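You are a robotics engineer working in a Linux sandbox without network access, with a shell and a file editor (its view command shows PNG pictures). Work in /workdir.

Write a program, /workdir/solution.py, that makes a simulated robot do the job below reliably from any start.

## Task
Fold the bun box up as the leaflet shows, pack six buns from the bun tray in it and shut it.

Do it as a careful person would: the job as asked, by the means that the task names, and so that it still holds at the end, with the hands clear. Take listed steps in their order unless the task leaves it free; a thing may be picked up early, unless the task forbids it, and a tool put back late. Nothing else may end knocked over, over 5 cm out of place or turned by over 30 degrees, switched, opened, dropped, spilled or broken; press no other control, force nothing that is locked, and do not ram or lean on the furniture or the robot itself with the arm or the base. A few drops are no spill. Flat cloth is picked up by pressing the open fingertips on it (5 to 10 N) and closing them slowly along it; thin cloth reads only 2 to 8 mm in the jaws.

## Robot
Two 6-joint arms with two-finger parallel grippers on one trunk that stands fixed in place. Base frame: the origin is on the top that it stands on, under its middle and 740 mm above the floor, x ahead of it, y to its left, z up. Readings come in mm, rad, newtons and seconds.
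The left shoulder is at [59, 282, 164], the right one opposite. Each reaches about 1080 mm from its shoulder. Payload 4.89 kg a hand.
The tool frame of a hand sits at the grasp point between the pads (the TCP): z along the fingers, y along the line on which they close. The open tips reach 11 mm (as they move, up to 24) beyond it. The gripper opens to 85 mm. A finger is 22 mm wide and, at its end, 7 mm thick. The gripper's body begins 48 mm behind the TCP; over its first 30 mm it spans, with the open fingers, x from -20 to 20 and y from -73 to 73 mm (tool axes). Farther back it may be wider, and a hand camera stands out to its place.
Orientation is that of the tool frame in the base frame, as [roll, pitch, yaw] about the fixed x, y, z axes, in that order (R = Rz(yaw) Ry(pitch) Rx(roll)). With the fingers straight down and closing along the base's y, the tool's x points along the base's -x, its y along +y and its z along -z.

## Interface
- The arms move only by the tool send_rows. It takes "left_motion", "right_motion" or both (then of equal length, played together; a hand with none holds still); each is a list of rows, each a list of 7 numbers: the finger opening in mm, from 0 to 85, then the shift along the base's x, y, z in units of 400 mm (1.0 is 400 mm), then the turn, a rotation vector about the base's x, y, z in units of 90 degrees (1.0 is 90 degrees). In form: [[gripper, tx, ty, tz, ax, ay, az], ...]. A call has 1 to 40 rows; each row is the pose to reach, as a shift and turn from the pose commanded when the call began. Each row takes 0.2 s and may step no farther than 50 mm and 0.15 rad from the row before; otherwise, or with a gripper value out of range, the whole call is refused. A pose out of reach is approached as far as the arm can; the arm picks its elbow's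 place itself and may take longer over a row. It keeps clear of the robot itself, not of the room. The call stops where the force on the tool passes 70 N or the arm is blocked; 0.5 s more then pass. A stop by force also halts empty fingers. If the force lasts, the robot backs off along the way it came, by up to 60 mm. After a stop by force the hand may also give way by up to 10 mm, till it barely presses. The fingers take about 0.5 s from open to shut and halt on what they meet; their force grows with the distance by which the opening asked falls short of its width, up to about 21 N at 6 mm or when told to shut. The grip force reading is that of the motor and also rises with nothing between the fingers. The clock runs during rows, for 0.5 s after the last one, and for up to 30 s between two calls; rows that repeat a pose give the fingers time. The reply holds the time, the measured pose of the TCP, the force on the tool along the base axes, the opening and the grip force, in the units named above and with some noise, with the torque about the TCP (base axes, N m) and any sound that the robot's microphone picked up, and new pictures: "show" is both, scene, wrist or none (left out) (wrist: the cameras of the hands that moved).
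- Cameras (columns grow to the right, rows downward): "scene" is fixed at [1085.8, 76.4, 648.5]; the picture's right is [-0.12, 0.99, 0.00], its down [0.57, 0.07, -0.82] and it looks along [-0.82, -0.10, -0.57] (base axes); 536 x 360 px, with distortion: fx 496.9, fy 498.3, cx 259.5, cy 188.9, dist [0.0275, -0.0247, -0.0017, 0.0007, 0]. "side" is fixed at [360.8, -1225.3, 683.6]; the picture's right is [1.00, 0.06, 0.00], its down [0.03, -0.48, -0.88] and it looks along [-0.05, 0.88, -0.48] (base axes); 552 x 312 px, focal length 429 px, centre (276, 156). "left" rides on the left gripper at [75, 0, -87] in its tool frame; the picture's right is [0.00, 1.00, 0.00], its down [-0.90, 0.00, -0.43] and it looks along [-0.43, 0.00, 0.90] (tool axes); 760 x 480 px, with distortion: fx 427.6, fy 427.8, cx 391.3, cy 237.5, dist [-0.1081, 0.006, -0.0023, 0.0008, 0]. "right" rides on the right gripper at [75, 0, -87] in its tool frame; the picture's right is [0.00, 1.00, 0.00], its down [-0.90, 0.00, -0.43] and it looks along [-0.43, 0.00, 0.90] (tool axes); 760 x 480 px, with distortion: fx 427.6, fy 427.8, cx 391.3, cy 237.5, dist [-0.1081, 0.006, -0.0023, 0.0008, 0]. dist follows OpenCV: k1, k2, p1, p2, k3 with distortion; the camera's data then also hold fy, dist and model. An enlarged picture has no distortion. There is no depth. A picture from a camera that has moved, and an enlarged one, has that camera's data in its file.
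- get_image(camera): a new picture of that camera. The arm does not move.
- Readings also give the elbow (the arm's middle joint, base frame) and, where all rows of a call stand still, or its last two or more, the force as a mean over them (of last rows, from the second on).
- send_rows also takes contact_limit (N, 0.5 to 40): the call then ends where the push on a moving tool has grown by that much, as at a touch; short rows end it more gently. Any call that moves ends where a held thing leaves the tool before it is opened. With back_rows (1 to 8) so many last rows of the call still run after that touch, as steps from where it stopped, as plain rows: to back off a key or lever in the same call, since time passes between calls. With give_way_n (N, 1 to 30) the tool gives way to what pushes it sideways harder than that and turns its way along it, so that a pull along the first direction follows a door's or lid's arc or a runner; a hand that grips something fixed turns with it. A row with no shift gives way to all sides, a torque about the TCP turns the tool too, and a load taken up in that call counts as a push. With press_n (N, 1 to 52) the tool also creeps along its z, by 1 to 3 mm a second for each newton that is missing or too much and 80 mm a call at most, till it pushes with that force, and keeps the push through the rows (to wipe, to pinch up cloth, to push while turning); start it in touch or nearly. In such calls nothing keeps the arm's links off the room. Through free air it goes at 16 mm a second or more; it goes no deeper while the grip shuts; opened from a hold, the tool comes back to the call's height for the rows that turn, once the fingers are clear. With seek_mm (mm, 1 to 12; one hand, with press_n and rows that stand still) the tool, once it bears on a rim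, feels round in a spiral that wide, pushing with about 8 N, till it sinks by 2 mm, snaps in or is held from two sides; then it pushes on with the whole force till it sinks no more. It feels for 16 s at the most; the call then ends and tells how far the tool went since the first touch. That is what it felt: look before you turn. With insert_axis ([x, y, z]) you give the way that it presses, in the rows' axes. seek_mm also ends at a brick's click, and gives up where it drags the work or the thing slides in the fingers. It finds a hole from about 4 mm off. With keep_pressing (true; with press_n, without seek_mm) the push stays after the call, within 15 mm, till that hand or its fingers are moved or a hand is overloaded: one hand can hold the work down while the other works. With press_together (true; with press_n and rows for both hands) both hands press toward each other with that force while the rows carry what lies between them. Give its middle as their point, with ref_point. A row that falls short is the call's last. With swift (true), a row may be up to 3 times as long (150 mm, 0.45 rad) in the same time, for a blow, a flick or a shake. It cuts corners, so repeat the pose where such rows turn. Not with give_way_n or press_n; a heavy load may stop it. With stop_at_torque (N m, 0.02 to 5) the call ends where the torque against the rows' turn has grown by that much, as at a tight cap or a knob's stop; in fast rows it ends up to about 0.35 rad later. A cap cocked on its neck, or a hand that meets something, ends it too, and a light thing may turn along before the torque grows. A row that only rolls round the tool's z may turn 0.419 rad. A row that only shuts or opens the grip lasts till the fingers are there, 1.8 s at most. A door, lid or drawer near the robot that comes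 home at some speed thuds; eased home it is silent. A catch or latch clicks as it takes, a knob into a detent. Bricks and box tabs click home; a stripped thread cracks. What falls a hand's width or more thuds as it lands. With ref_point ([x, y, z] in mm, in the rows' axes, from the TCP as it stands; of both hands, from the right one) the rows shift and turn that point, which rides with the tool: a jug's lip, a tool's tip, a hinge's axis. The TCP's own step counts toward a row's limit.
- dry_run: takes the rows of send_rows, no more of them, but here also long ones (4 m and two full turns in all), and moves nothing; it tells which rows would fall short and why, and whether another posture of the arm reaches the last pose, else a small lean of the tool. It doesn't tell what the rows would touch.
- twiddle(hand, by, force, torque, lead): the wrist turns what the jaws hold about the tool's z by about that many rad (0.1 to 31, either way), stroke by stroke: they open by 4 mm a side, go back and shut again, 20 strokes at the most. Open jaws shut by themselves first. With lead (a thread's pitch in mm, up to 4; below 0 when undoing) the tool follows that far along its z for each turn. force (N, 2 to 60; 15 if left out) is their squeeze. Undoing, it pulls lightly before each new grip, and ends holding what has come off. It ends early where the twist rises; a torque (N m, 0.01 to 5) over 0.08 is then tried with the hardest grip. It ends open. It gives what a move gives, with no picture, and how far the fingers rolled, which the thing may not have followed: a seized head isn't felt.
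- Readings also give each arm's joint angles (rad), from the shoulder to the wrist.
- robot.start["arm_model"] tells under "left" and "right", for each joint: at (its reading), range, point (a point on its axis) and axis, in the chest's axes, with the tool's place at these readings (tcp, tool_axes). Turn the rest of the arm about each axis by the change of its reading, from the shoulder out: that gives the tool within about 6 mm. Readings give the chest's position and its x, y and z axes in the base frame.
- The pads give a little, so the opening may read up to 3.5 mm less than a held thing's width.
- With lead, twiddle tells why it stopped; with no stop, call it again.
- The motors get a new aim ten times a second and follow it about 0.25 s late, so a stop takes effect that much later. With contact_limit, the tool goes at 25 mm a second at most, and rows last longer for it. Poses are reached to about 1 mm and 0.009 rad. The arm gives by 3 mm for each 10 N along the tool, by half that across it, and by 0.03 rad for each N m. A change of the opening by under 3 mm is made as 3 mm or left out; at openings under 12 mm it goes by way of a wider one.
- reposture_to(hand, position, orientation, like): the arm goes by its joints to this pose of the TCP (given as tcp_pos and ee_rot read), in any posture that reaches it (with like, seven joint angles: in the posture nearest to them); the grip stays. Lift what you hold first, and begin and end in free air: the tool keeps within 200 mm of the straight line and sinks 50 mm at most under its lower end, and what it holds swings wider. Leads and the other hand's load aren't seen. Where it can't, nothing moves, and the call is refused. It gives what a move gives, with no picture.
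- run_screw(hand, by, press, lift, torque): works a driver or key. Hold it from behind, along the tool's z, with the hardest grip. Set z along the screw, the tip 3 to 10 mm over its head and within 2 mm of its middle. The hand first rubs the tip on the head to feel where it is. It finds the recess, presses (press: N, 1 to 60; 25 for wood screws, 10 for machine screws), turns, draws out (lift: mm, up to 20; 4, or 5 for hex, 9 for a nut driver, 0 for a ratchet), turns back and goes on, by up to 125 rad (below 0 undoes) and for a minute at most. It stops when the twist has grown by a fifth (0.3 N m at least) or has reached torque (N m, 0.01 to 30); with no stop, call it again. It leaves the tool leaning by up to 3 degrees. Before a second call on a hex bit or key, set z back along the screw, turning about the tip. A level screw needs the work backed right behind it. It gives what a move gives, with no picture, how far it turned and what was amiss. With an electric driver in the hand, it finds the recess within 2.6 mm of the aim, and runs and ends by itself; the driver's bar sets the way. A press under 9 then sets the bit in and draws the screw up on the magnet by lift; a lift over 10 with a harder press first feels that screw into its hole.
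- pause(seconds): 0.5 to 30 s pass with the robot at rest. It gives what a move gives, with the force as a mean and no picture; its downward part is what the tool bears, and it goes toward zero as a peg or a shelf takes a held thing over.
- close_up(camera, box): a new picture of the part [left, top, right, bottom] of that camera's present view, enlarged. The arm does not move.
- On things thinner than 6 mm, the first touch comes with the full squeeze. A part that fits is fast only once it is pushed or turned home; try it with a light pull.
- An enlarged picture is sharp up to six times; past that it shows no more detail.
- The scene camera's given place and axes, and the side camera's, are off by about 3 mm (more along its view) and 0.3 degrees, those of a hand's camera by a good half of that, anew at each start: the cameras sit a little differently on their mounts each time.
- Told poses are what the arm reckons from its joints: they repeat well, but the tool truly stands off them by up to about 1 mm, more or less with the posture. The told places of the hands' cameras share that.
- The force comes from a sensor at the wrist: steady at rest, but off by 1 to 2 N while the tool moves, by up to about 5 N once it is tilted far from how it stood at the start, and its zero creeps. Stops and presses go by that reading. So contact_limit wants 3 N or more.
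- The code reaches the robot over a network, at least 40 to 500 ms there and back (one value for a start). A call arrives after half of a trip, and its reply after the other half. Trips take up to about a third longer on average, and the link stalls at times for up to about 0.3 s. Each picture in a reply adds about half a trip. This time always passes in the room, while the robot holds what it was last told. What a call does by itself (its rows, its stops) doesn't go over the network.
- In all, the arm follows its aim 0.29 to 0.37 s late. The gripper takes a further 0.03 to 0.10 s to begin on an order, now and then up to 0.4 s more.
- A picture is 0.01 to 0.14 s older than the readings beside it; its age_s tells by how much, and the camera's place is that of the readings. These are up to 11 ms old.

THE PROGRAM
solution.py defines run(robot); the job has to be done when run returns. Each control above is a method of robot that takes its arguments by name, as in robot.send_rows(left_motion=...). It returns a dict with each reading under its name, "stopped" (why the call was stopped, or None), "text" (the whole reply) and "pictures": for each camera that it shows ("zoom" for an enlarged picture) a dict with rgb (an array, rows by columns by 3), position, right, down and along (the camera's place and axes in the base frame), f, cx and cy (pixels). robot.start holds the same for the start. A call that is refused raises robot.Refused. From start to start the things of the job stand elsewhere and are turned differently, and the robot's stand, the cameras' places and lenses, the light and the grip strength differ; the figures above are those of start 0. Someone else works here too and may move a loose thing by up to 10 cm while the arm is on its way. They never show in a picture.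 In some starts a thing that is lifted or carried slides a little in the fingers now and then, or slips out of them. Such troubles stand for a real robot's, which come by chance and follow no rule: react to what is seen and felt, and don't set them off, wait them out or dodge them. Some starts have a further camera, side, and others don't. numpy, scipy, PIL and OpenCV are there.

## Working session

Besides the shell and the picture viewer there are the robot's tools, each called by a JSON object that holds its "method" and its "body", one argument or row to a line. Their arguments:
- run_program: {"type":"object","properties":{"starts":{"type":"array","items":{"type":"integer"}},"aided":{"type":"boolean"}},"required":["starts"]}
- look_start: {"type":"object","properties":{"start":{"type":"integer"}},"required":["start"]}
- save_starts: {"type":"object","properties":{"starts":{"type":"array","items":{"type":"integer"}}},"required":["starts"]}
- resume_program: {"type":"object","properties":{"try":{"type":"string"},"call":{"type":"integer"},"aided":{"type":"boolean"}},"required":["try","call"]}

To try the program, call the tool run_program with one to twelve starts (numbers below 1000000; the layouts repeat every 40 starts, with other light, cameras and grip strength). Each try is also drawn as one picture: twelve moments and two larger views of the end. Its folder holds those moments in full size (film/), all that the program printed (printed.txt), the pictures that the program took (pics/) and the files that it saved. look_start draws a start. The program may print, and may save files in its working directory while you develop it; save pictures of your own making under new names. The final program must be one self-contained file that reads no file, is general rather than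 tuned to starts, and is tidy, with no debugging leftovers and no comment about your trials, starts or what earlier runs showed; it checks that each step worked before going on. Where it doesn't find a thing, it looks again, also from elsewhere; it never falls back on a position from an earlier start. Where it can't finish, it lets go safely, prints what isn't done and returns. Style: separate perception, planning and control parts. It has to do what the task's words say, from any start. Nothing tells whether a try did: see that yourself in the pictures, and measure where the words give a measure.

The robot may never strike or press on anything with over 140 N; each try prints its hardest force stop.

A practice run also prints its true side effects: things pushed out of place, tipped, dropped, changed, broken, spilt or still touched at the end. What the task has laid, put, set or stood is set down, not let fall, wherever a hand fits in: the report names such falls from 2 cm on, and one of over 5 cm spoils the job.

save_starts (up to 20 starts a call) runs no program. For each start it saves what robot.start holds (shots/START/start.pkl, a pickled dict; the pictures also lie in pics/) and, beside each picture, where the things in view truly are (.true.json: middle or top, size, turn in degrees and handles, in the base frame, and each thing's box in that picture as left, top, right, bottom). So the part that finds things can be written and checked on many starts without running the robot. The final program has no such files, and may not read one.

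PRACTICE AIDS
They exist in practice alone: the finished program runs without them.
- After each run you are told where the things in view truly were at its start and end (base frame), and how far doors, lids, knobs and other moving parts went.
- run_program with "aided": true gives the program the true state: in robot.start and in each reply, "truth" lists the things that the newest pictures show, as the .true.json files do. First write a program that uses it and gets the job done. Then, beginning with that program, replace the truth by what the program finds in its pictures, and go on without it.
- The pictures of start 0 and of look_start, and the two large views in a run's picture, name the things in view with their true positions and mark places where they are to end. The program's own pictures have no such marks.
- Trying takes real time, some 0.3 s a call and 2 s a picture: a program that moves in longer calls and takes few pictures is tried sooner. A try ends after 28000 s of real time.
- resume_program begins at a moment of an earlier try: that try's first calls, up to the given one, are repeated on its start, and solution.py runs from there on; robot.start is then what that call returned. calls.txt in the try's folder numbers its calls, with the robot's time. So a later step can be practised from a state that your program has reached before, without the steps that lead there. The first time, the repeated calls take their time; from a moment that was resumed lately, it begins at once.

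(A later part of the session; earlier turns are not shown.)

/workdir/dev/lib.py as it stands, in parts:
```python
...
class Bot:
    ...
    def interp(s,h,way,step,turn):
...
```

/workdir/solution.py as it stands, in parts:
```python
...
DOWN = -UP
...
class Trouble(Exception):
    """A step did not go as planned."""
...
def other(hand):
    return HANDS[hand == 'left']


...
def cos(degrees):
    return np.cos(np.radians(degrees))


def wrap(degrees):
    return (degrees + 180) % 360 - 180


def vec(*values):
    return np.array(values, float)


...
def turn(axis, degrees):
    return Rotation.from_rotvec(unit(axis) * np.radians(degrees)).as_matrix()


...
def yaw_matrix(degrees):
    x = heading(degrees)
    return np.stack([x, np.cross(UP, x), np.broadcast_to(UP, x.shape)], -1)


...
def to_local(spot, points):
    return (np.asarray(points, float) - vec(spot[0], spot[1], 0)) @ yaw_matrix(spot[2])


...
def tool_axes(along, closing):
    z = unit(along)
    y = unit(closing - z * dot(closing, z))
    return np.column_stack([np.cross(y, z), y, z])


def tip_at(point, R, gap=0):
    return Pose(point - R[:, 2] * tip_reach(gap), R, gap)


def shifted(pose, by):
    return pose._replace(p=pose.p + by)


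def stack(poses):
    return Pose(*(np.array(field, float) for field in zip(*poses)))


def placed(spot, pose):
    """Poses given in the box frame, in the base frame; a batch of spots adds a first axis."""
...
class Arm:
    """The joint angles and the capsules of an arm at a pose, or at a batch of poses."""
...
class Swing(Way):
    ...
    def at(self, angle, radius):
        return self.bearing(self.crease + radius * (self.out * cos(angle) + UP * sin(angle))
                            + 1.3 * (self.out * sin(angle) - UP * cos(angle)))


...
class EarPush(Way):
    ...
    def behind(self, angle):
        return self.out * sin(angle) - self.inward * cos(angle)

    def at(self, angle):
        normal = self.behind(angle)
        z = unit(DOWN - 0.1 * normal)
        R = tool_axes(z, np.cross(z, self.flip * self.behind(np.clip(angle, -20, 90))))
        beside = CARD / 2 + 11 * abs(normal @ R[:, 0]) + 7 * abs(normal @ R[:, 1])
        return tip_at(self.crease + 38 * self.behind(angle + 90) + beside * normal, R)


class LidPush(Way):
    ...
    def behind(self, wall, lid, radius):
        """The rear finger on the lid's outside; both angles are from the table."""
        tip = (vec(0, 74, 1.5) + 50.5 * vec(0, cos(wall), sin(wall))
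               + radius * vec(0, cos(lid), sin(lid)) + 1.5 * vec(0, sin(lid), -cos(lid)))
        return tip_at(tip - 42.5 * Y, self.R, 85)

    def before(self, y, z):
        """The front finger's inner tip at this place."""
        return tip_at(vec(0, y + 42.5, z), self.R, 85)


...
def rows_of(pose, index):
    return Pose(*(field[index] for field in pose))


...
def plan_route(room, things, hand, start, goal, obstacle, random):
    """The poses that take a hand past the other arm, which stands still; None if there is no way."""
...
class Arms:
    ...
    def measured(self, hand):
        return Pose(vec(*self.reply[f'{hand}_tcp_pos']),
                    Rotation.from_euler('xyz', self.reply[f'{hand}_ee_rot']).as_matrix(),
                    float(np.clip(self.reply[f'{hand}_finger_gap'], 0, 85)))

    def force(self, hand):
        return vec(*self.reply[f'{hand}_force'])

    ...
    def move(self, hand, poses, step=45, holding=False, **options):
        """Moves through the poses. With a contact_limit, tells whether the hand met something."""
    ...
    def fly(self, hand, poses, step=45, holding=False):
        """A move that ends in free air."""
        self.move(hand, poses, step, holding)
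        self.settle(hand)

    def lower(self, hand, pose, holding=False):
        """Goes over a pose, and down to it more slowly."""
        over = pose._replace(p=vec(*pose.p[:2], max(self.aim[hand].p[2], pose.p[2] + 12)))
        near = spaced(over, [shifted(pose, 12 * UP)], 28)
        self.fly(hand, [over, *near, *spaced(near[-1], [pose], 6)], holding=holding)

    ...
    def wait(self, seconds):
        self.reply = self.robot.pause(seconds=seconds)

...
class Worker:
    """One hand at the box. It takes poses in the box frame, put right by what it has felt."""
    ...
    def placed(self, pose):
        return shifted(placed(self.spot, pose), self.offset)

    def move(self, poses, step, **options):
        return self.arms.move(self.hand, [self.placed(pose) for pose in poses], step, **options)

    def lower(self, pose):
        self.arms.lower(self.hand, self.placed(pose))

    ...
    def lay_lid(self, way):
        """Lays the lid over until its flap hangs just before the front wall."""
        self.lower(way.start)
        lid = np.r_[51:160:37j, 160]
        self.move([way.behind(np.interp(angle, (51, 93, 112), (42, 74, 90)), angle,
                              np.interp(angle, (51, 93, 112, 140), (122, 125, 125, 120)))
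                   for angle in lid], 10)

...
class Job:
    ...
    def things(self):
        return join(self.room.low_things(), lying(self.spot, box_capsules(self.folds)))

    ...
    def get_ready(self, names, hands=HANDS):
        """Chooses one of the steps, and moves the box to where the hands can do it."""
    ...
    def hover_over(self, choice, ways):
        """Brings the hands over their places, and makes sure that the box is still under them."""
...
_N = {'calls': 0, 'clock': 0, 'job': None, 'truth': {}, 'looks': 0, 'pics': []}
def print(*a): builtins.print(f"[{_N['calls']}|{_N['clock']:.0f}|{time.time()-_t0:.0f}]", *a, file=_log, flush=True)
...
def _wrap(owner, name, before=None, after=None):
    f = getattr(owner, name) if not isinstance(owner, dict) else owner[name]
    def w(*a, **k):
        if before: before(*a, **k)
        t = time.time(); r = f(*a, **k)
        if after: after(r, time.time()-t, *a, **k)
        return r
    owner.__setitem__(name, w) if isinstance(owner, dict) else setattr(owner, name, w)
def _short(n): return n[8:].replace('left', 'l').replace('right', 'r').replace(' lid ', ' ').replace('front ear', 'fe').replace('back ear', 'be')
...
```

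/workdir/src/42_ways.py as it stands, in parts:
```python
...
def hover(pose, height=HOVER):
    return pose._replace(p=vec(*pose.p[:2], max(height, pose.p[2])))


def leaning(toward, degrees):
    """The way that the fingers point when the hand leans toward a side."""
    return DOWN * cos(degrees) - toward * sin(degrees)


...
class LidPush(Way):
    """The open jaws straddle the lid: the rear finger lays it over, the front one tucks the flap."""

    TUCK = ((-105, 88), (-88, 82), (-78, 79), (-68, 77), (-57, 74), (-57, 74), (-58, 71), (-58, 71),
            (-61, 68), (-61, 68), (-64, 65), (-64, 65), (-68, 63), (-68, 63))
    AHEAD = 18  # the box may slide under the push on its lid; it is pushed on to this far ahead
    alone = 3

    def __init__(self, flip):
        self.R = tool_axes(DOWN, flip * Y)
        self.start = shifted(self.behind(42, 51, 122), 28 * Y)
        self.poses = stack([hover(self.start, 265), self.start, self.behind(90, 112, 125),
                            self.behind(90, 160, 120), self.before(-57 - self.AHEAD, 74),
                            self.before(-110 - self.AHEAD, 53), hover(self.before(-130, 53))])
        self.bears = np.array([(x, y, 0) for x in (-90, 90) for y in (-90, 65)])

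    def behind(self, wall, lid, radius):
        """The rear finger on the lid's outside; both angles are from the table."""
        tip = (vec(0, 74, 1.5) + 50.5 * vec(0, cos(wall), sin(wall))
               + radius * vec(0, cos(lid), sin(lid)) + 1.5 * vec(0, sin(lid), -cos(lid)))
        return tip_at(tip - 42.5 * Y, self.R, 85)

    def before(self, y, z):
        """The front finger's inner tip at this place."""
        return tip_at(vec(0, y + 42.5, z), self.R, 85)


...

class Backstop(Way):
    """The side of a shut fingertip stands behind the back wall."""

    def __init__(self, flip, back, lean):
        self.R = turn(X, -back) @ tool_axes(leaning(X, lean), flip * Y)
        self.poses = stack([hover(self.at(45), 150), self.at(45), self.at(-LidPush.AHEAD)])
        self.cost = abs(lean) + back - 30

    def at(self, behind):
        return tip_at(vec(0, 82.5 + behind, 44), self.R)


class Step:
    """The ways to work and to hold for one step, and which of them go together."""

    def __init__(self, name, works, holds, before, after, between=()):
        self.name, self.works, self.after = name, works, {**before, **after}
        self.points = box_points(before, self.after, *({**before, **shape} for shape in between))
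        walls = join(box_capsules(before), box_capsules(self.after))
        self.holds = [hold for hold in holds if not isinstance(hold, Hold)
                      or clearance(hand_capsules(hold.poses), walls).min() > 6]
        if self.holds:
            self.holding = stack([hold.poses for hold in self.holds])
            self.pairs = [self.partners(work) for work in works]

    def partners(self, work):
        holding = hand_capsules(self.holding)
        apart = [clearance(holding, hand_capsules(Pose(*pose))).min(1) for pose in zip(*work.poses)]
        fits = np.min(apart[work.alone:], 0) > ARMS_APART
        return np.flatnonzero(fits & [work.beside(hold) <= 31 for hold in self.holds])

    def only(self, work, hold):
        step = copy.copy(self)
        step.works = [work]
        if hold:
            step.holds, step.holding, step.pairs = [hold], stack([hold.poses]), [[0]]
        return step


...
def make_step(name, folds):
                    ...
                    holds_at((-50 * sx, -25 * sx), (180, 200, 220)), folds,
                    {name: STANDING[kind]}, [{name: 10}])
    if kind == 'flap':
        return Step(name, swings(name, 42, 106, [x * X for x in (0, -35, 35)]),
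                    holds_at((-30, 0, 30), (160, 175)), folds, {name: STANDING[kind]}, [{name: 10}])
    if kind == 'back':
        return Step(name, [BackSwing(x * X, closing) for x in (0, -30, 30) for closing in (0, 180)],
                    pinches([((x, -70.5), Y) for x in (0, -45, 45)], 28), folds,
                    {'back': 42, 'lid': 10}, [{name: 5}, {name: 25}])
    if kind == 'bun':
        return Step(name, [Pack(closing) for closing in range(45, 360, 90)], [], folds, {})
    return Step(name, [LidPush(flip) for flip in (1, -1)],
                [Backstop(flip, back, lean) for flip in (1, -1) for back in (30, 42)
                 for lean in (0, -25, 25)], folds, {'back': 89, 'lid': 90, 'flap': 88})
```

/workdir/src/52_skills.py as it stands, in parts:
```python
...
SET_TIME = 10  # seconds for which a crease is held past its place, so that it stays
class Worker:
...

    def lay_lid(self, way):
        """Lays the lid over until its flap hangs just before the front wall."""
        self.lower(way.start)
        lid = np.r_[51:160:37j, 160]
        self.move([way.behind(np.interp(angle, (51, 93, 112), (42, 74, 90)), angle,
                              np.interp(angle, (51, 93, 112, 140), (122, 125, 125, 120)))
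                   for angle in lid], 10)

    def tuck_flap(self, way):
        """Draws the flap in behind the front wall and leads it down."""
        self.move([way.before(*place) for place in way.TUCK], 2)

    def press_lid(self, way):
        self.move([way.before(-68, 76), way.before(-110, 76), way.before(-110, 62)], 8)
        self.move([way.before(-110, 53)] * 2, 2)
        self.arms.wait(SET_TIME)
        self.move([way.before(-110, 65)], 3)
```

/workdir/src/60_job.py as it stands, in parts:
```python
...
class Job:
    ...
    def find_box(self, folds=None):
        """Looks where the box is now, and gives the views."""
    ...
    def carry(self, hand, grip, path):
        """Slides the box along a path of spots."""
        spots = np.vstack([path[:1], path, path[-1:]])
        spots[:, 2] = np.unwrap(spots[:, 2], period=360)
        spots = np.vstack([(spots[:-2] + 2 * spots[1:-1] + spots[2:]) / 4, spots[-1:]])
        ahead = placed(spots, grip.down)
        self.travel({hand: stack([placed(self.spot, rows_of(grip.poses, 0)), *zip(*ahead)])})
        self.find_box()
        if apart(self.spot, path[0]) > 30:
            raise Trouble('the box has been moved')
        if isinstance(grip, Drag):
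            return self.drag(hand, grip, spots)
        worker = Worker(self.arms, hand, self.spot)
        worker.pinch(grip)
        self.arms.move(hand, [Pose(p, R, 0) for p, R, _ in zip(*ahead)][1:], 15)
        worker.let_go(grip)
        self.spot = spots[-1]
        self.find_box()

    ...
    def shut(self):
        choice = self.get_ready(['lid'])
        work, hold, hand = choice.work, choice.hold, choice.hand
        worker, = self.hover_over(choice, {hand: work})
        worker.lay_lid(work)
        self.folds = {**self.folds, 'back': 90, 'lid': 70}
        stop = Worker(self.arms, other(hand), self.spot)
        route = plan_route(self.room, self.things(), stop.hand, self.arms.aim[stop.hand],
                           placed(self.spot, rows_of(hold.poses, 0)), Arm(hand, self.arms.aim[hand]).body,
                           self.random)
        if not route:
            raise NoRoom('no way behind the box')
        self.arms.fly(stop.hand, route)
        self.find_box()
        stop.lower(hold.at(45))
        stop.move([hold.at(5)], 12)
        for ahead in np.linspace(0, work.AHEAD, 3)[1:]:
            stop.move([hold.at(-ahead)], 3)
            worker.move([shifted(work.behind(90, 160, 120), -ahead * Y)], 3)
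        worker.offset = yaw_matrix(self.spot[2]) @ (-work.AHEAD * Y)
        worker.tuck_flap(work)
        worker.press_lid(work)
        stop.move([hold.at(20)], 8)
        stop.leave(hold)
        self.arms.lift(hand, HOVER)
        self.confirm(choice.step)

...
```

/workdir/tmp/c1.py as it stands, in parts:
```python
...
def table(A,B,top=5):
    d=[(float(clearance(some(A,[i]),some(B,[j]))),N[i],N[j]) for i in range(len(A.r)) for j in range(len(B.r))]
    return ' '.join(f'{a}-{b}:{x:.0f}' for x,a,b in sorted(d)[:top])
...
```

View /workdir/runs/049_start22/film.png

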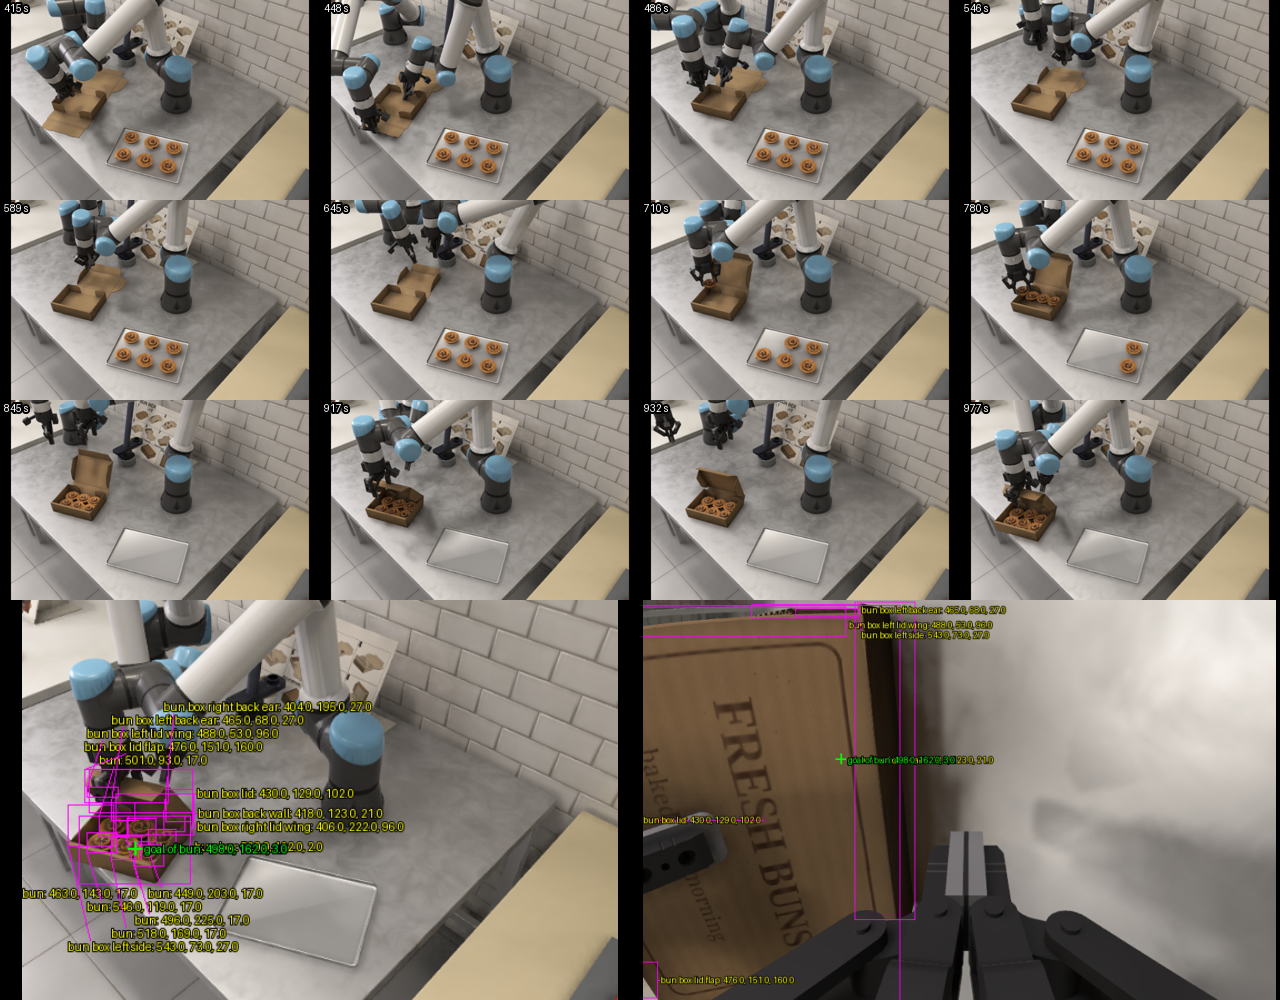

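```bash
cd /workdir && ./lg 049_start22 300 312 | cut -c1-170; echo; ./lg 049_start22 372 433 | cut -c1-230; cat dev/e23.py
```

```text
300 look10 fit [389.3 109.3 115.2] share 0.95 sd 1.7 ERR [0.3 -0.7 0.2] tilt 0 0.3s {lid flap: 53.7,wall top: 84.2,r fe: 89.6,inner wall: 94.9,front wall: 89.5,r side: 89
300 rather 0.84
300 PLAN bun left cost 0 lean 0 None [] 0s
301 travel l 10 [307.1 -118.1 124.7] F [0.3,0.4,0.3] g 70.4 0.0 
303 lower l 6 [307.7 -115.2 33.2] F [-0.2,0.6,0.9] g 70.4 0.0 
304 grip l 3 [307.8 -115.3 33.7] F [-1.0,0.1,3.6] g 46.8 2.9 
305 lift l 4 [307.6 -114.9 99.6] F [0.1,0.6,-0.3] g 46.8 1.8 
306 travel l 31 [-56.9 31.6 110.1] F [-0.2,1.0,0.1] g 46.8 2.4 
309 look12 fit [389.9 110.9 115.3] share 0.94 sd 1.8 ERR [0.9 0.9 0.3] tilt 0 0.3s {lid flap: 53.7,l be: 86.9,l side: 90.2,l wing: 92.3,back wall: 44.9,wall top: 84.2,l f
310 lower l 6 [-58.5 32. 33.2] F [-0.4,0.7,0.2] g 46.8 2.2 
311 grip l 3 [-58.5 32.1 33.2] F [0.1,0.8,0.6] g 57.6 0.1 
312 lift l 5 [-58.2 32.2 129.8] F [0.2,0.2,0.8] g 57.6 0.2 
312 PLAN bun left cost 0 lean 0 None [] 0s

372 lower l 6 [-0.5 -22.7 32.7] F [0.3,0.6,0.4] g 46.8 1.1 
373 grip l 3 [-0.5 -22.7 32.7] F [0.4,0.7,0.6] g 57.6 0.0 
374 lift l 5 [-0.2 -22.9 130.3] F [0.4,1.0,0.4] g 57.6 0.0 
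374 PLAN lid left cost 16 lean 0 (array([0. ,143.6,61.8]),42) [] 0s
375 travel r 16 [-210.9 166.9 219.7] F [-0.1,-0.2,-0.2] g 0.0 18.0 
376 travel l 21 [-0.1 174.9 265.1] F [0.4,0.3,0.2] g 85.1 0.0 
379 look23 fit [389.4 109.8 115.3] share 0.96 sd 2.0 ERR [0.4 -0.2 0.3] tilt 0 0.3s {lid flap: 53.7,l wing: 92.3,lid: 9.0,r wing: 92.1,l be: 86.9,back wall: 44.9,r be: 86.4,l side: 90.2}
380 lower l 8 [-0.4 174.9 140.] F [0.2,0.6,1.3] g 85.1 0.0 
381 lay_lid l 40 [0.4 -80.4 105.] F [0.4,0.8,1.5] g 85.1 0.1 
382 shut r 29 [-66.8 139. 171.] F [0.7,0.8,0.2] g 0.0 18.2 
383 shut r 14 [0. 144.2 150.3] F [1.9,1.2,-0.9] g 0.0 17.8 
386 look24 fit [390.2 110.1 115.] share 0.96 sd 2.1 ERR [-1.8 -0.9 -0.] tilt 0 0.3s {lid flap: 53.4,wall top: 84.2,inner wall: 94.9,front wall: 89.5,lid: 68.8,r fe: 89.6,r wing: 92.1,l wing: 92.3}
387 lower r 6 [-0.1 143.9 61.6] F [1.7,2.0,-0.5] g 0.0 17.8 
388 shut r 4 [-1. 104.3 62.3] F [0.9,1.3,-0.5] g 0.0 17.8 
389 shut r 5 [-1.2 91.1 62.4] F [-0.2,0.8,0.1] g 0.0 18.1 
390 shut l 3 [1.1 -88.3 104.8] F [-0.3,0.1,1.1] g 85.1 0.1 
391 shut r 3 [-1. 81.9 62.2] F [-0.1,0.5,-0.2] g 0.0 18.6 
392 shut l 3 [1.4 -97.6 104.6] F [0.0,0.4,0.8] g 85.1 0.0 
393 tuck_flap l 40 [0.5 -32.6 83.7] F [3.0,2.7,3.7] g 85.7 1.0 
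394 tuck_flap l 14 [0.1 -39.9 79.9] F [-7.2,-2.8,19.5] g 85.7 0.6 
395 press_lid l 10 [1. -84.9 72.5] F [1.2,1.2,2.4] g 85.1 0.1 
396 press_lid l 6 [0.9 -83.9 66.8] F [-1.9,-0.4,11.6] g 86.0 0.6 
398 press_lid l 4 [1.1 -84.1 75.] F [0.0,0.6,0.7] g 85.1 0.6 
399 shut r 5 [-1.7 118.9 62.3] F [1.6,1.9,-0.4] g 0.0 17.6 
400 lift r 5 [-1.5 120. 150.4] F [1.3,2.0,-0.6] g 0.0 17.7 
401 lift l 5 [1.2 -84. 174.6] F [-0.1,0.5,0.2] g 85.1 0.1 
404 look25 fit [411.6 118.3 114.9] share 0.43 sd 5.0 ERR [-13.4 -8.7 -0.1] tilt 0 0.3s {lid flap: 45.4,lid: 57.1,wall top: 84.2,back wall: 68.8,r wing: 91.9,l wing: 92.2,inner wall: 94.9,front wall: 89.5}
404 look25 fit [423.4 125.1 114.8] share 0.59 sd 3.1 ERR [-1.6 -1.9 -0.2] tilt 0 0.3s {lid flap: 45.4,lid: 57.1,wall top: 84.2,back wall: 68.8,r wing: 91.9,l wing: 92.2,inner wall: 94.9,front wall: 89.5}
404 rather -0.31
404 Trying again: the lid has not stayed.
407 look26 fit [425.8 122.8 115.] share 0.40 sd 10.0 ERR [0.8 -4.2 0.] tilt 0 0.3s {lid flap: 45.4,lid: 57.1,wall top: 84.2,back wall: 68.8,r wing: 91.9,l wing: 92.2,inner wall: 94.9,front wall: 89.5}
407 look26 fit [423.5 124.8 114.9] share 0.64 sd 3.1 ERR [-1.5 -2.2 -0.1] tilt 0 0.2s {lid flap: 45.4,lid: 57.1,wall top: 84.2,back wall: 68.8,r wing: 91.9,l wing: 92.2,inner wall: 94.9,front wall: 89.5}
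407 PLAN lid left cost 16 lean 0 (array([0. ,143.6,61.8]),42) [] 0s
408 travel r 13 [-306.7 180.1 220.7] F [0.6,0.3,-0.2] g 0.0 17.9 
409 travel l 9 [0.1 174.3 264.7] F [0.5,0.6,-0.1] g 85.1 0.0 
412 look27 fit [408.4 105.8 115.2] share 0.58 sd 3.0 ERR [-16.6 -21.2 0.2] tilt 0 0.3s {lid flap: 46.6,lid: 52.2,l wing: 92.2,r wing: 91.8,back wall: 51.5,l be: 87.4,r be: 87.0,l side: 90.1}
412 look27 fit [408.5 105.5 115.2] share 0.57 sd 3.0 ERR [-16.5 -21.5 0.2] tilt 0 0.3s {lid flap: 46.6,lid: 52.2,l wing: 92.2,r wing: 91.8,back wall: 51.5,l be: 87.4,r be: 87.0,l side: 90.1}
412 Trying again: the box has been moved.
415 look28 fit [409.2 104. 115.2] share 0.51 sd 3.1 ERR [-15.8 -23. 0.2] tilt 0 0.3s {lid flap: 46.6,lid: 52.2,l wing: 92.2,r wing: 91.8,back wall: 51.5,l be: 87.4,r be: 87.0,l side: 90.1}
415 look28 fit [408.7 105.2 115.1] share 0.56 sd 3.0 ERR [-16.3 -21.8 0.1] tilt 0 0.2s {lid flap: 46.6,lid: 52.2,l wing: 92.2,r wing: 91.8,back wall: 51.5,l be: 87.4,r be: 87.0,l side: 90.1}
415 PLAN lid left cost 16 lean 0 (array([0. ,143.6,61.8]),42) [] 0s
416 travel l 3 [-0.1 175.4 264.6] F [0.9,0.8,0.3] g 85.1 0.0 
419 look29 fit [411.2 106.8 115.1] share 0.62 sd 3.3 ERR [-13.8 -20.2 0.1] tilt 0 0.3s {lid flap: 46.6,lid: 52.2,l wing: 92.2,r wing: 91.8,back wall: 51.5,l be: 87.4,r be: 87.0,l side: 90.1}
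420 lower l 8 [0.1 174.7 140.2] F [-0.3,1.0,0.8] g 85.1 0.0 
421 lay_lid l 40 [-0.8 -78. 118.4] F [-11.5,-3.7,35.4] g 86.0 1.1 
422 shut r 22 [-119.6 125.8 175.7] F [1.3,0.8,0.0] O[-7,-3,26] g 0.0 18.2 
423 shut r 15 [-1. 143.5 149.7] F [1.5,1.9,-0.6] O[-4,-2,24] g 0.0 18.5 
426 look30 fit [476. 150.6 115.9] share 0.43 sd 6.0 ERR [-16. -9.4 -0.1] tilt 0 0.2s {lid: 59.6,lid flap: 68.2,l wing: 91.3,wall top: 84.2,r wing: 89.9,back wall: 64.6,l be: 104.9,l side: 90.1}
426 look30 fit [493.6 160.6 115.8] share 0.40 sd 3.2 ERR [1.6 0.6 -0.2] tilt 0 0.2s {lid: 59.6,lid flap: 68.2,l wing: 91.3,wall top: 84.2,r wing: 89.9,back wall: 64.6,l be: 104.9,l side: 90.1}
427 lower r 6 [-8.3 220.9 61.7] F [1.3,2.0,-0.6] O[-3,-2,24] g 0.0 17.6 
428 shut r 4 [-9.9 181.2 61.8] F [1.6,2.4,-0.4] O[-3,-1,24] g 0.0 18.3 
429 shut r 5 [-10. 167.5 61.5] F [0.9,2.0,-0.4] O[-3,-1,24] g 0.0 17.9 
430 shut l 3 [-13.2 -10.5 113.7] F [-9.6,-3.0,24.8] g 85.7 0.8 
431 shut r 3 [-10.2 158. 61.7] F [1.0,1.7,-0.5] O[-6,-2,24] g 0.0 18.3 
432 shut l 3 [-13.6 -19.8 113.3] F [-8.3,-3.4,24.1] g 85.7 0.3 
433 tuck_flap l 40 [-14.6 15.9 116.7] F [-0.1,1.1,1.5] g 85.1 0.1 r28: the force on the tool passed its limit at 72 N (the readings are from after the stop) 
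433 Trying again: the left hand: r28: the force on the tool passed its limit at 72 N (the readings are from after the stop); the commanded pose is now the measured one.
433 Not done: the left hand: r28: the force on the tool passed its limit at 72 N (the readings are from after the stop); the commanded pose is now the measured one. Done: [left wall,right wall,left front ear,left back ear,right fr
433 END
def run(robot):
    b=Bot(robot); h='right'; k='left'
    F=frame(b)
    R=pick6(h,F.P(0,0,0),[tool(DOWN,F.y),tool(DOWN,-F.y)],-F.x)
    def A(be,th,r,g,back=0):
        y=74+50.5*cd(be)+r*cd(th)+1.5*sd(th)+back; z=1.5+50.5*sd(be)+r*sd(th)-1.5*cd(th)
        return (F.P(0,y-g/2,z+reach(g)),R,g)
    def B(y,z,g): return (F.P(0,y+g/2,z+reach(g)),R,g)
    b.mv(h,*[A(90,t,120,85) for t in(142,146,150,154,158,160)],(None,),step=8,tag='down');both(b)
    F=frame(b)
    z=unit(DOWN-F.y*np.tan(.5)); Rk=pick6(k,F.P(0,80,0),[tool(z,F.y),tool(z,-F.y)],F.x)
    t=tip(F.P(0,75.5+7+25,44),Rk)
    b.mv(k,*swing(k,*b.cmd[k],t[0]+F.x*200+UP*60,Rk,0),(t[0]+F.x*120+UP*20,),t,tag='back')
    b.mv(k,(t[0]-F.y*18,),step=6)
    b.mv(k,(t[0]-F.y*27,),step=2,contact_limit=3,tag='stop');both(b)
    for y,z,g in((-105,88,85),(-88,82,85),(-78,79,85),(-68,77,85),(-57,74,85),(-58,71,85),(-61,68,85),(-64,65,85),(-68,63,85)):
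        b.mv(h,B(y,z,g),(None,),step=2,tag=f'B {y} {z} {g}');both(b)
        if b.force(h)[2]>15: return
    for y,z,g in((-80,62,85),(-100,60,85),(-115,56,85),(-115,52,85)):
        b.mv(h,B(y,z,g),(None,),step=3,tag=f'B {y} {z} {g}');both(b)
        if b.force(h)[2]>15: break
    b.r.pause(seconds=12);both(b)
    b.mv(h,(b.cmd[h][0]+UP*12,),step=3);both(b)
    b.mv(k,(b.cmd[k][0]+F.y*15,),step=3);both(b)
    lift(b,h,z=230);both(b); b.r.pause(seconds=30);both(b);look(b,h)
```

```bash
cd /workdir
cat > dev/e33.py <<'E'
def _truth(job, tag):
    T = {}; box = None
    for cam in ('scene', 'side', 'left', 'right'):
        try: r = job.arms.robot.r.get_image(camera=cam); _N['calls'] += 1
        except Exception: continue
        for t in r.get('truth', []):
            if t['name'] == 'bun box': box = to_local(job.spot, t['centre'])[:2], round(wrap(t['yaw'] - job.spot[2]), 1)
            if 'now' in t and any(k in t['name'] for k in ('wing', 'flap', 'back', 'box lid')): T[_short(t['name'])] = t['now']
        if box and 'lid flap' in T and 'back wall' in T: break
    print('T', tag, box, T)
def shut(self):
    choice = self.get_ready(['lid'])
    work, hold, hand = choice.work, choice.hold, choice.hand
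    worker, = self.hover_over(choice, {hand: work})
    worker.lay_lid(work)
    self.folds = {**self.folds, 'back': 90, 'lid': 70}
    stop = Worker(self.arms, other(hand), self.spot)
    route = plan_route(self.room, self.things(), stop.hand, self.arms.aim[stop.hand],
                       placed(self.spot, rows_of(hold.poses, 0)), Arm(hand, self.arms.aim[hand]).body,
                       self.random)
    self.arms.fly(stop.hand, route)
    _truth(self, 'laid')
    stop.lower(hold.at(45))
    stop.move([hold.at(5)], 12)
    for ahead in np.linspace(0, work.AHEAD, 3)[1:]:
        stop.move([hold.at(-ahead)], 3)
        worker.move([shifted(work.behind(90, 160, 120), -ahead * Y)], 3)
    _truth(self, 'ahead')
    worker.offset = yaw_matrix(self.spot[2]) @ (-work.AHEAD * Y)
    for place in ((-88, 82), (-68, 77), (-57, 74), (-58, 71), (-61, 68), (-64, 65)):
        worker.move([work.before(*place)] * 2, 2)
        _truth(self, place)
    raise SystemExit
Job.shut = shut
_run2 = run
def run(robot):
    try: _run2(robot)
    except SystemExit: pass
E
./mkd 049_start22 374; cat dev/e33.py >> solution.py; python3 -m py_compile solution.py
```

```text
RESUME = {'call': 374, 'spot': [389.8, 111.0, 115.3], 'folds': {'left wall': 91, 'left front ear': 86, 'left back ear': 86, 'right wall': 91, 'right f
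```

{"method": "resume_program", "body": {
  "try": "049_start22",
  "call": 374,
  "aided": true
}}

```text
start 22: the program ran to its end; ended at 892 s after 31 calls; force stops 0; side effects: bun box lid is still touched; bun box flap is still touched; picture: runs/050_start22/film.png
truly, at the start (base frame, mm): bun box middle [311.0, 159.0, 2.0], turned 121.0 degrees; bun middle [361.0, 640.0, 18.0], turned 2.0 degrees; bun box inside top [310.0, 158.0, 3.0], turned 121.0 degrees; bun middle [444.0, 480.0, 18.0], turned 94.0 degrees; bun middle [281.0, 599.0, 18.0], turned -65.0 degrees; bun middle [402.0, 560.0, 18.0], turned -132.0 degrees; bun middle [364.0, 439.0, 18.0], turned 27.0 degrees; bun middle [323.0, 519.0, 18.0], turned 161.0 degrees; bun box left front ear middle [461.0, 103.0, 2.0], turned to -0.0 degrees (shut 90.0, open 0.0); rye starter jar middle [140.0, 1095.0, 49.0], turned 90.0 degrees; wheat name plate middle [215.0, 1095.0, 28.0], turned 90.0 degrees; spelt name plate middle [270.0, 1095.0, 28.0], turned 90.0 degrees; bun box left side middle [375.0, 52.0, 2.0], turned to 0.0 degrees (shut 90.0, open 0.0); wheat starter jar middle [45.0, 1095.0, 49.0], turned 90.0 degrees; parts board middle [145.0, 1145.0, 10.0], turned 90.0 degrees; bun box wall top middle [422.0, 225.0, 2.0], turned to -0.0 degrees (shut 90.0, open 0.0)
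truly, at the end (base frame, mm): bun box middle [402.0, 116.0, 2.0], turned 115.0 degrees; bun middle [452.0, 75.0, 17.0], turned 104.0 degrees; bun middle [402.0, 180.0, 17.0], turned -157.0 degrees; bun middle [426.0, 126.0, 17.0], turned -95.0 degrees; bun box lid middle [395.0, 113.0, 74.0], turned to 71.3 degrees (shut 90.0, open 0.0); bun box lid flap middle [460.0, 143.0, 76.0], turned to 89.6 degrees (shut 90.0, open 0.0); bun box back wall middle [335.0, 84.0, 27.0], turned to 90.5 degrees (shut 90.0, open 0.0); bun box wall top middle [467.0, 146.0, 53.0], turned to 84.2 degrees (shut 90.0, open 0.0); bun box inner wall middle [463.0, 145.0, 28.0], turned to 94.9 degrees (shut 90.0, open 0.0); bun box front wall middle [469.0, 148.0, 27.0], turned to 89.5 degrees (shut 90.0, open 0.0); bun box left lid wing middle [443.0, 32.0, 57.0], turned to 92.2 degrees (shut 90.0, open 0.0); bun box right lid wing middle [363.0, 201.0, 57.0], turned to 92.1 degrees (shut 90.0, open 0.0); bun box right front ear middle [437.0, 209.0, 27.0], turned to 89.6 degrees (shut 90.0, open 0.0); bun box left side middle [444.0, 26.0, 27.0], turned to 90.2 degrees (shut 90.0, open 0.0); bun box right side middle [360.0, 206.0, 27.0], turned to 89.7 degrees (shut 90.0, open 0.0); bun tray middle [362.0, 539.0, 6.0], turned 27.0 degrees
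truly, parts that move: bun box left front ear turns from 90 (shut) to 0 (open) degrees: -0 at the start, -0 to 90 on the way, 89.6 at the end; bun box left side turns from 90 (shut) to 0 (open) degrees: 0 at the start, 0 to 90.4 on the way, 90.2 at the end; bun box wall top turns from 90 (shut) to 0 (open) degrees: -0 at the start, -0 to 97.3 on the way, 84.2 at the end; bun box right front ear turns from 90 (shut) to 0 (open) degrees: 84.6 at the start, 84.6 to 89.6 on the way, 89.6 at the end; bun box front wall turns from 90 (shut) to 0 (open) degrees: 0.1 at the start, 0.1 to 90.5 on the way, 89.5 at the end; bun box right side turns from 90 (shut) to 0 (open) degrees: 89 at the start, 88.2 to 90.1 on the way, 89.7 at the end; bun box right back ear turns from 90 (shut) to 0 (open) degrees: 84.5 at the start, 84.3 to 86.4 on the way, 86.4 at the end; bun box inner wall turns from 90 (shut) to 0 (open) degrees: 0 at the start, 0 to 109 on the way, 94.9 at the end
```

```bash
cd /workdir; ./lg 050_start22 379 440 | cut -c1-200
```

```text
379 look1 fit [389.4 110. 115.4] share 0.96 sd 2.0 ERR [0.4 0. 0.4] tilt 0 0.3s {lid flap: 53.7,l wing: 92.3,lid: 9.0,r wing: 92.1,l be: 86.9,back wall: 44.9,r be: 86.4,l side: 90.2}
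380 lower l 8 [-0.4 174.7 139.8] F [0.8,0.0,1.4] g 85.1 0.1 
381 lay_lid l 40 [0.3 -81. 104.6] F [-0.5,0.2,1.6] g 85.1 0.1 
382 shut r 19 [-0.4 143.7 150.1] F [1.0,1.3,-0.7] g 0.0 17.8 
386 T laid (array([-0.2,-2.8]),np.float64(-0.4)) {lid flap: 53.4,lid: 69.1,r wing: 92.1,l wing: 92.3,back wall: 90.5}
387 lower r 6 [-0.4 143.3 61.4] F [1.2,1.4,-0.1] g 0.0 18.2 
388 shut r 4 [0.5 103.5 62.2] F [1.2,1.8,-0.8] g 0.0 18.2 
389 shut r 5 [0.5 90.3 62.2] F [0.0,0.4,-0.4] g 0.0 18.0 
390 shut l 3 [0.7 -89.9 104.8] F [-0.1,0.5,1.0] g 85.1 0.1 
391 shut r 3 [0.5 81.9 62.1] F [-0.3,0.4,-0.1] g 0.0 18.0 
392 shut l 3 [0.6 -98.6 104.3] F [-0.5,0.2,0.6] g 85.1 0.2 
393 T ahead (array([-0.,-14.]),np.float64(-0.4)) {lid flap: 53.3,back wall: 90.5,lid: 70.4,l wing: 92.3,r wing: 92.1}
394 shut l 20 [1. -63.8 92.2] F [0.9,0.4,1.7] g 85.1 0.1 
395 T (-88,82) (array([0.4,-13.1]),np.float64(-0.4)) {lid flap: 53.1,back wall: 90.5,lid: 70.6,r wing: 92.1,l wing: 92.2}
396 shut l 12 [0.3 -43.7 87.4] F [2.2,2.9,2.8] g 85.1 0.1 
397 T (-68,77) (array([0.4,-13.1]),np.float64(-0.4)) {lid flap: 72.1,back wall: 89.9,lid: 69.6,l wing: 92.2,r wing: 92.1}
398 shut l 7 [0.5 -33.7 85.] F [4.0,2.1,2.1] g 85.1 0.8 
399 T (-57,74) (array([0.4,-13.1]),np.float64(-0.4)) {lid: 69.5,lid flap: 92.5,back wall: 89.2,l wing: 92.2,r wing: 92.1}
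400 shut l 3 [0.2 -34.4 82.6] F [2.8,3.3,5.3] g 85.7 0.1 
401 T (-58,71) (array([0.4,-13.1]),np.float64(-0.4)) {lid: 70.6,lid flap: 92.5,back wall: 89.7,l wing: 92.2,r wing: 92.1}
402 shut l 4 [0.3 -36. 81.2] F [-0.9,1.1,8.4] g 85.7 0.2 
403 T (-61,68) (array([0.4,-13.1]),np.float64(-0.4)) {lid: 71.3,back wall: 90.5,lid flap: 90.1,l wing: 92.2,r wing: 92.1}
404 shut l 4 [-0.3 -37.7 80.7] F [-6.3,-0.3,16.8] g 85.7 0.5 
405 T (-64,65) (array([-0.,-14.]),np.float64(-0.4)) {lid: 71.3,lid flap: 89.6,back wall: 90.5,l wing: 92.2,r wing: 92.1}
```

```bash
cd /workdir && python3 - <<'E'
def sub(path, a, b):
    s = open(path).read(); assert s.count(a) == 1, (path, a, s.count(a)); open(path, 'w').write(s.replace(a, b))
def cut(path, a, b, new):
    s = open(path).read(); i = s.index(a); j = s.index(b, i) if b else len(s); open(path, 'w').write(s[:i] + new + s[j:])
w = 'src/42_ways.py'
cut(w, "    TUCK = ((-105, 88)", "    def behind(self, wall, lid", '''    DRAW_IN = ((-88, 82), (-78, 79), (-68, 77), (-56, 74), (-56, 74), (-57, 71), (-57, 71), (-60, 68),
               (-60, 68), (-63, 65), (-63, 65), (-63, 65))
    alone = 3

    def __init__(self, flip, folds):
        self.R = tool_axes(DOWN, flip * Y)
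        self.wall, self.lid = folds['back'], folds['back'] + folds['lid']
        self.start = shifted(self.laying(self.lid), 28 * Y)
        self.poses = stack([hover(self.start, 265), self.start, self.laying(125), self.laying(160),
                            self.before(-56 - Backstop.AHEAD, 74),
                            self.before(-110 - Backstop.AHEAD, 53), hover(self.before(-130, 53))])
        self.bears = np.array([(x, y, 0) for x in (-90, 90) for y in (-90, 65)])

    def laying(self, lid):
        """The back wall comes up first, while the lid goes over to this angle from the table."""
        return self.behind(np.interp(lid, (self.lid, min(self.lid + 60, 160)), (self.wall, 90)), lid,
                           np.interp(lid, (51, 93, 112, 140), (122, 125, 125, 120)))

''')
cut(w, "class Backstop", "class Step", '''class Backstop(Way):
    """The corner of a shut fingertip stands behind the back wall."""

    AHEAD = 16  # the box may slide under the push on its lid; it is pushed on to this far ahead

    def __init__(self, flip, back, lean):
        self.R = turn(X, -back) @ tool_axes(leaning(X, lean), flip * Y)
        self.wall = vec(0, 74 + 7 * cos(back), 41)
        self.poses = stack([hover(self.at(45), 150), self.at(45), self.at(-self.AHEAD)])
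        self.cost = abs(lean) + back - 30

    def at(self, behind):
        return tip_at(self.wall + behind * Y, self.R)


''')
sub(w, "[LidPush(flip) for flip in (1, -1)]", "[LidPush(flip, folds) for flip in (1, -1)]")
sub(w, "{'back': 42, 'lid': 10}, [{name: 5}", "{'back': 44, 'lid': 9}, [{name: 5}")
k = 'src/52_skills.py'
cut(k, "    def lay_lid(", None, '''    def lay_lid(self, way):
        """Lays the lid over until its flap hangs just before the front wall."""
        self.lower(way.start)
        self.move([way.laying(angle) for angle in np.r_[way.lid:160:37j, 160]], 10)

    def back_up(self, stop, worker, way):
        """Pushes the box a little ahead, so that the other hand knows just where it is."""
        self.lower(stop.at(45))
        self.move([stop.at(5)], 12)
        for ahead in (stop.AHEAD / 2, stop.AHEAD):
            self.move([stop.at(-ahead)] * 2, 3)
            pushed = self.arms.measured(self.hand).p - self.placed(stop.at(0)).p
            forward = yaw_matrix(self.spot[2]) @ Y
            worker.offset = pushed @ forward * forward
            worker.move([way.laying(160)], 3)

    def tuck_flap(self, way):
        """Draws the flap in behind the front wall; farther, if its edge comes down on the wall."""
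        free = self.arms.force(self.hand)[2]
        for farther in (0, 2.5, 5, 8):
            self.move([way.before(y + farther, z) for y, z in way.DRAW_IN[2 * (farther > 0):]], 2)
            if self.arms.force(self.hand)[2] - free < 9:
                return
            self.move([way.before(-63 + farther, 77)], 3)
        raise Trouble('the flap does not go in')

    def press_lid(self, way):
        self.move([way.before(-68, 63)] * 2, 2)
        self.move([way.before(-70, 71), way.before(-110, 72), way.before(-110, 64)], 6)
        self.move([way.before(-110, 53.5)] * 3, 2)
        self.arms.wait(SET_TIME)
        self.move([way.before(-110, 65)], 3)
''')
j = 'src/60_job.py'
cut(j, "        self.find_box()\n        stop.lower(hold.at(45))", "        worker.tuck_flap", "        stop.back_up(hold, worker, work)\n")
E
cat > dev/e33.py <<'E'
def _truth(arms, tag):
    T = {}; box = None; job = _N['job']
    for cam in ('scene', 'side', 'left', 'right'):
        try: r = arms.robot.r.get_image(camera=cam); _N['calls'] += 1
        except Exception: continue
        for t in r.get('truth', []):
            if t['name'] == 'bun box': box = to_local(job.spot, t['centre'])[:2], round(wrap(t['yaw'] - job.spot[2]), 1)
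            if 'now' in t and any(k in t['name'] for k in ('wing', 'flap', 'back wall', 'box lid')): T[_short(t['name'])] = t['now']
        if box and 'lid flap' in T and 'back wall' in T: break
    print('T', tag, box, T)
_wrap(Worker, 'tuck_flap', lambda w, way: (_truth(w.arms, 'before'), print('offset', to_local((0, 0, w.spot[2]), w.offset))), lambda r, t, w, way: _truth(w.arms, 'tucked'))
_wrap(Arms, 'wait', lambda a, s: _truth(a, 'wait'))
MOST_TROUBLES = 0
E
./mkd 049_start22 374; cat dev/e33.py >> solution.py; python3 -m py_compile solution.py
```

```text
RESUME = {'call': 374, 'spot': [389.8, 111.0, 115.3], 'folds': {'left wall': 91, 'left front ear': 86, 'left back ear': 86, 'right wall': 91, 'right f
```

{"method": "resume_program", "body": {
  "try": "049_start22",
  "call": 374,
  "aided": true
}}

```text
start 22: the program ran to its end; ended at 912 s after 30 calls; force stops 0; side effects: bun box lid is still touched; picture: runs/051_start22/film.png
truly, at the start (base frame, mm): bun box middle [311.0, 159.0, 2.0], turned 121.0 degrees; bun middle [361.0, 640.0, 18.0], turned 2.0 degrees; bun box inside top [310.0, 158.0, 3.0], turned 121.0 degrees; bun middle [444.0, 480.0, 18.0], turned 94.0 degrees; bun middle [281.0, 599.0, 18.0], turned -65.0 degrees; bun middle [402.0, 560.0, 18.0], turned -132.0 degrees; bun middle [364.0, 439.0, 18.0], turned 27.0 degrees; bun middle [323.0, 519.0, 18.0], turned 161.0 degrees; bun box left front ear middle [461.0, 103.0, 2.0], turned to -0.0 degrees (shut 90.0, open 0.0); rye starter jar middle [140.0, 1095.0, 49.0], turned 90.0 degrees; wheat name plate middle [215.0, 1095.0, 28.0], turned 90.0 degrees; spelt name plate middle [270.0, 1095.0, 28.0], turned 90.0 degrees; bun box left side middle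 [375.0, 52.0, 2.0], turned to 0.0 degrees (shut 90.0, open 0.0); wheat starter jar middle [45.0, 1095.0, 49.0], turned 90.0 degrees; parts board middle [145.0, 1145.0, 10.0], turned 90.0 degrees; bun box wall top middle [422.0, 225.0, 2.0], turned to -0.0 degrees (shut 90.0, open 0.0)
truly, at the end (base frame, mm): bun box middle [444.0, 135.0, 2.0], turned 115.0 degrees; bun middle [439.0, 68.0, 17.0], turned 127.0 degrees; bun box inside top [442.0, 134.0, 3.0], turned 115.0 degrees; bun middle [389.0, 172.0, 17.0], turned -4.0 degrees; bun middle [414.0, 120.0, 17.0], turned 65.0 degrees; bun middle [492.0, 94.0, 17.0], turned 103.0 degrees; bun middle [444.0, 199.0, 17.0], turned -157.0 degrees; bun middle [467.0, 145.0, 17.0], turned -96.0 degrees; bun box lid flap middle [447.0, 136.0, 165.0], turned to 59.1 degrees (shut 90.0, open 0.0); bun box lid middle [394.0, 112.0, 107.0], turned to 53.4 degrees (shut 90.0, open 0.0); bun box wall top middle [508.0, 165.0, 53.0], turned to 87.3 degrees (shut 90.0, open 0.0); bun box right lid wing middle [371.0, 205.0, 100.0], turned to 92.1 degrees (shut 90.0, open 0.0); bun box left lid wing middle [449.0, 34.0, 100.0], turned to 92.2 degrees (shut 90.0, open 0.0); bun box inner wall middle [505.0, 163.0, 28.0], turned to 91.9 degrees (shut 90.0, open 0.0); bun box back wall middle [368.0, 100.0, 26.0], turned to 69.2 degrees (shut 90.0, open 0.0); bun box front wall middle [511.0, 166.0, 27.0], turned to 89.4 degrees (shut 90.0, open 0.0)
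truly, parts that move: bun box left front ear turns from 90 (shut) to 0 (open) degrees: -0 at the start, -0 to 89.6 on the way, 89.6 at the end; bun box left side turns from 90 (shut) to 0 (open) degrees: 0 at the start, 0 to 90.2 on the way, 90.2 at the end; bun box wall top turns from 90 (shut) to 0 (open) degrees: -0 at the start, -0 to 87.3 on the way, 87.3 at the end; bun box lid flap turns from 90 (shut) to 0 (open) degrees: 53.7 at the start, 53.3 to 104.2 on the way, 59.1 at the end; bun box inner wall turns from 90 (shut) to 0 (open) degrees: 94.9 at the start, 91.9 to 94.9 on the way, 91.9 at the end; bun box front wall turns from 90 (shut) to 0 (open) degrees: 89.5 at the start, 89.4 to 89.5 on the way, 89.4 at the end; bun box lid turns from 90 (shut) to 0 (open) degrees: 9 at the start, 9 to 75.5 on the way, 53.4 at the end; bun box right side turns from 90 (shut) to 0 (open) degrees: 89.7 at the start, 89.7 to 89.7 on the way, 89.7 at the end
```

```bash
cd /workdir; ./lg 051_start22 379 440 | cut -c1-200
```

```text
379 look1 fit [389.1 110.5 115.3] share 0.97 sd 2.0 ERR [0.1 0.5 0.3] tilt 0 0.3s {lid flap: 53.7,lid: 9.0,r wing: 92.1,l wing: 92.3,back wall: 44.9,r be: 86.4,l be: 86.9,r side: 89.7}
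380 lower l 8 [-0.3 173.6 141.] F [0.2,0.6,1.6] g 85.1 0.1 
381 lay_lid l 40 [-0.3 -80.8 105.] F [0.0,-0.1,1.3] g 85.1 0.1 
382 shut r 19 [-0.5 140.4 150.2] F [1.0,0.7,-0.3] g 0.0 17.8 
383 lower r 6 [0.1 140.1 58.6] F [0.6,1.6,-0.8] g 0.0 18.3 
384 back_up r 4 [-0.2 100.5 58.9] F [0.9,1.7,-0.2] g 0.0 18.2 
385 back_up r 6 [0.1 87.9 59.5] F [-0.1,0.4,-0.4] g 0.0 18.6 
386 back_up l 3 [0.3 -88.3 104.7] F [-0.4,0.2,0.8] g 85.1 0.1 
387 back_up r 4 [-0.2 79.6 59.4] F [0.0,0.3,-0.2] g 0.0 18.2 
388 back_up l 3 [-0.3 -96.2 104.8] F [-0.4,0.7,0.8] g 85.1 0.2 
389 T before (array([-0. ,-15.3]),np.float64(-0.3)) {lid flap: 53.3,back wall: 90.5,lid: 69.3}
389 offset [0. -15.7 0.]
390 tuck_flap l 40 [-0.3 -30.4 83.4] F [2.9,3.0,2.3] g 85.1 0.1 
391 tuck_flap l 11 [-0.7 -35.6 76.8] F [-2.4,-0.1,5.5] g 85.7 0.8 
392 T tucked (array([-0.5,-16.2]),np.float64(-0.3)) {lid: 73.8,back wall: 90.5,lid flap: 101.8}
393 press_lid l 4 [-0.3 -40. 75.2] F [-2.8,-0.8,5.5] g 85.7 0.8 
394 press_lid l 11 [-0.6 -83.2 79.9] F [-4.9,0.6,15.3] g 86.0 0.6 
395 press_lid l 8 [-1. -82.3 77.6] F [-9.0,2.0,37.1] g 86.8 1.6 
396 T wait (array([-0.9,-59.2]),np.float64(-1.3)) {lid: 71.8,lid flap: 96.0,back wall: 90.5,r wing: 92.1}
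398 press_lid l 4 [-1.2 -83.4 79.3] F [-2.0,-1.6,11.5] g 86.8 1.5 
399 shut r 5 [0.3 115.5 58.6] F [1.7,2.0,-0.3] O[-2,-2,12] g 0.0 18.0 
400 lift r 5 [0.3 115.1 150.1] F [1.7,2.4,-0.3] O[-2,-1,12] g 0.0 18.6 
401 lift l 5 [-0.2 -82.7 174.8] F [-0.2,0.3,0.0] g 85.1 0.1 
404 look2 fit [416. 112.5 121.8] share 0.25 sd 5.9 ERR [-28. -22.5 6.8] tilt 0 0.3s {lid flap: 59.1,lid: 53.4,wall top: 87.3,r wing: 92.1,l wing: 92.2,inner wall: 91.9,back wall: 69.2,front wall: 89.4
404 look2 fit [438.9 131.5 114.5] share 0.53 sd 3.8 ERR [-5.1 -3.5 -0.5] tilt 0 0.3s {lid flap: 59.1,lid: 53.4,wall top: 87.3,r wing: 92.1,l wing: 92.2,inner wall: 91.9,back wall: 69.2,front wall: 89.
404 rather -0.36
404 Trying again: the lid has not stayed.
404 Not done: the lid has not stayed. Done: [left wall,right wall,left front ear,left back ear,right front ear,right back ear,front,left wing,flap,right wing,back]; buns packed: 6.
404 END
```

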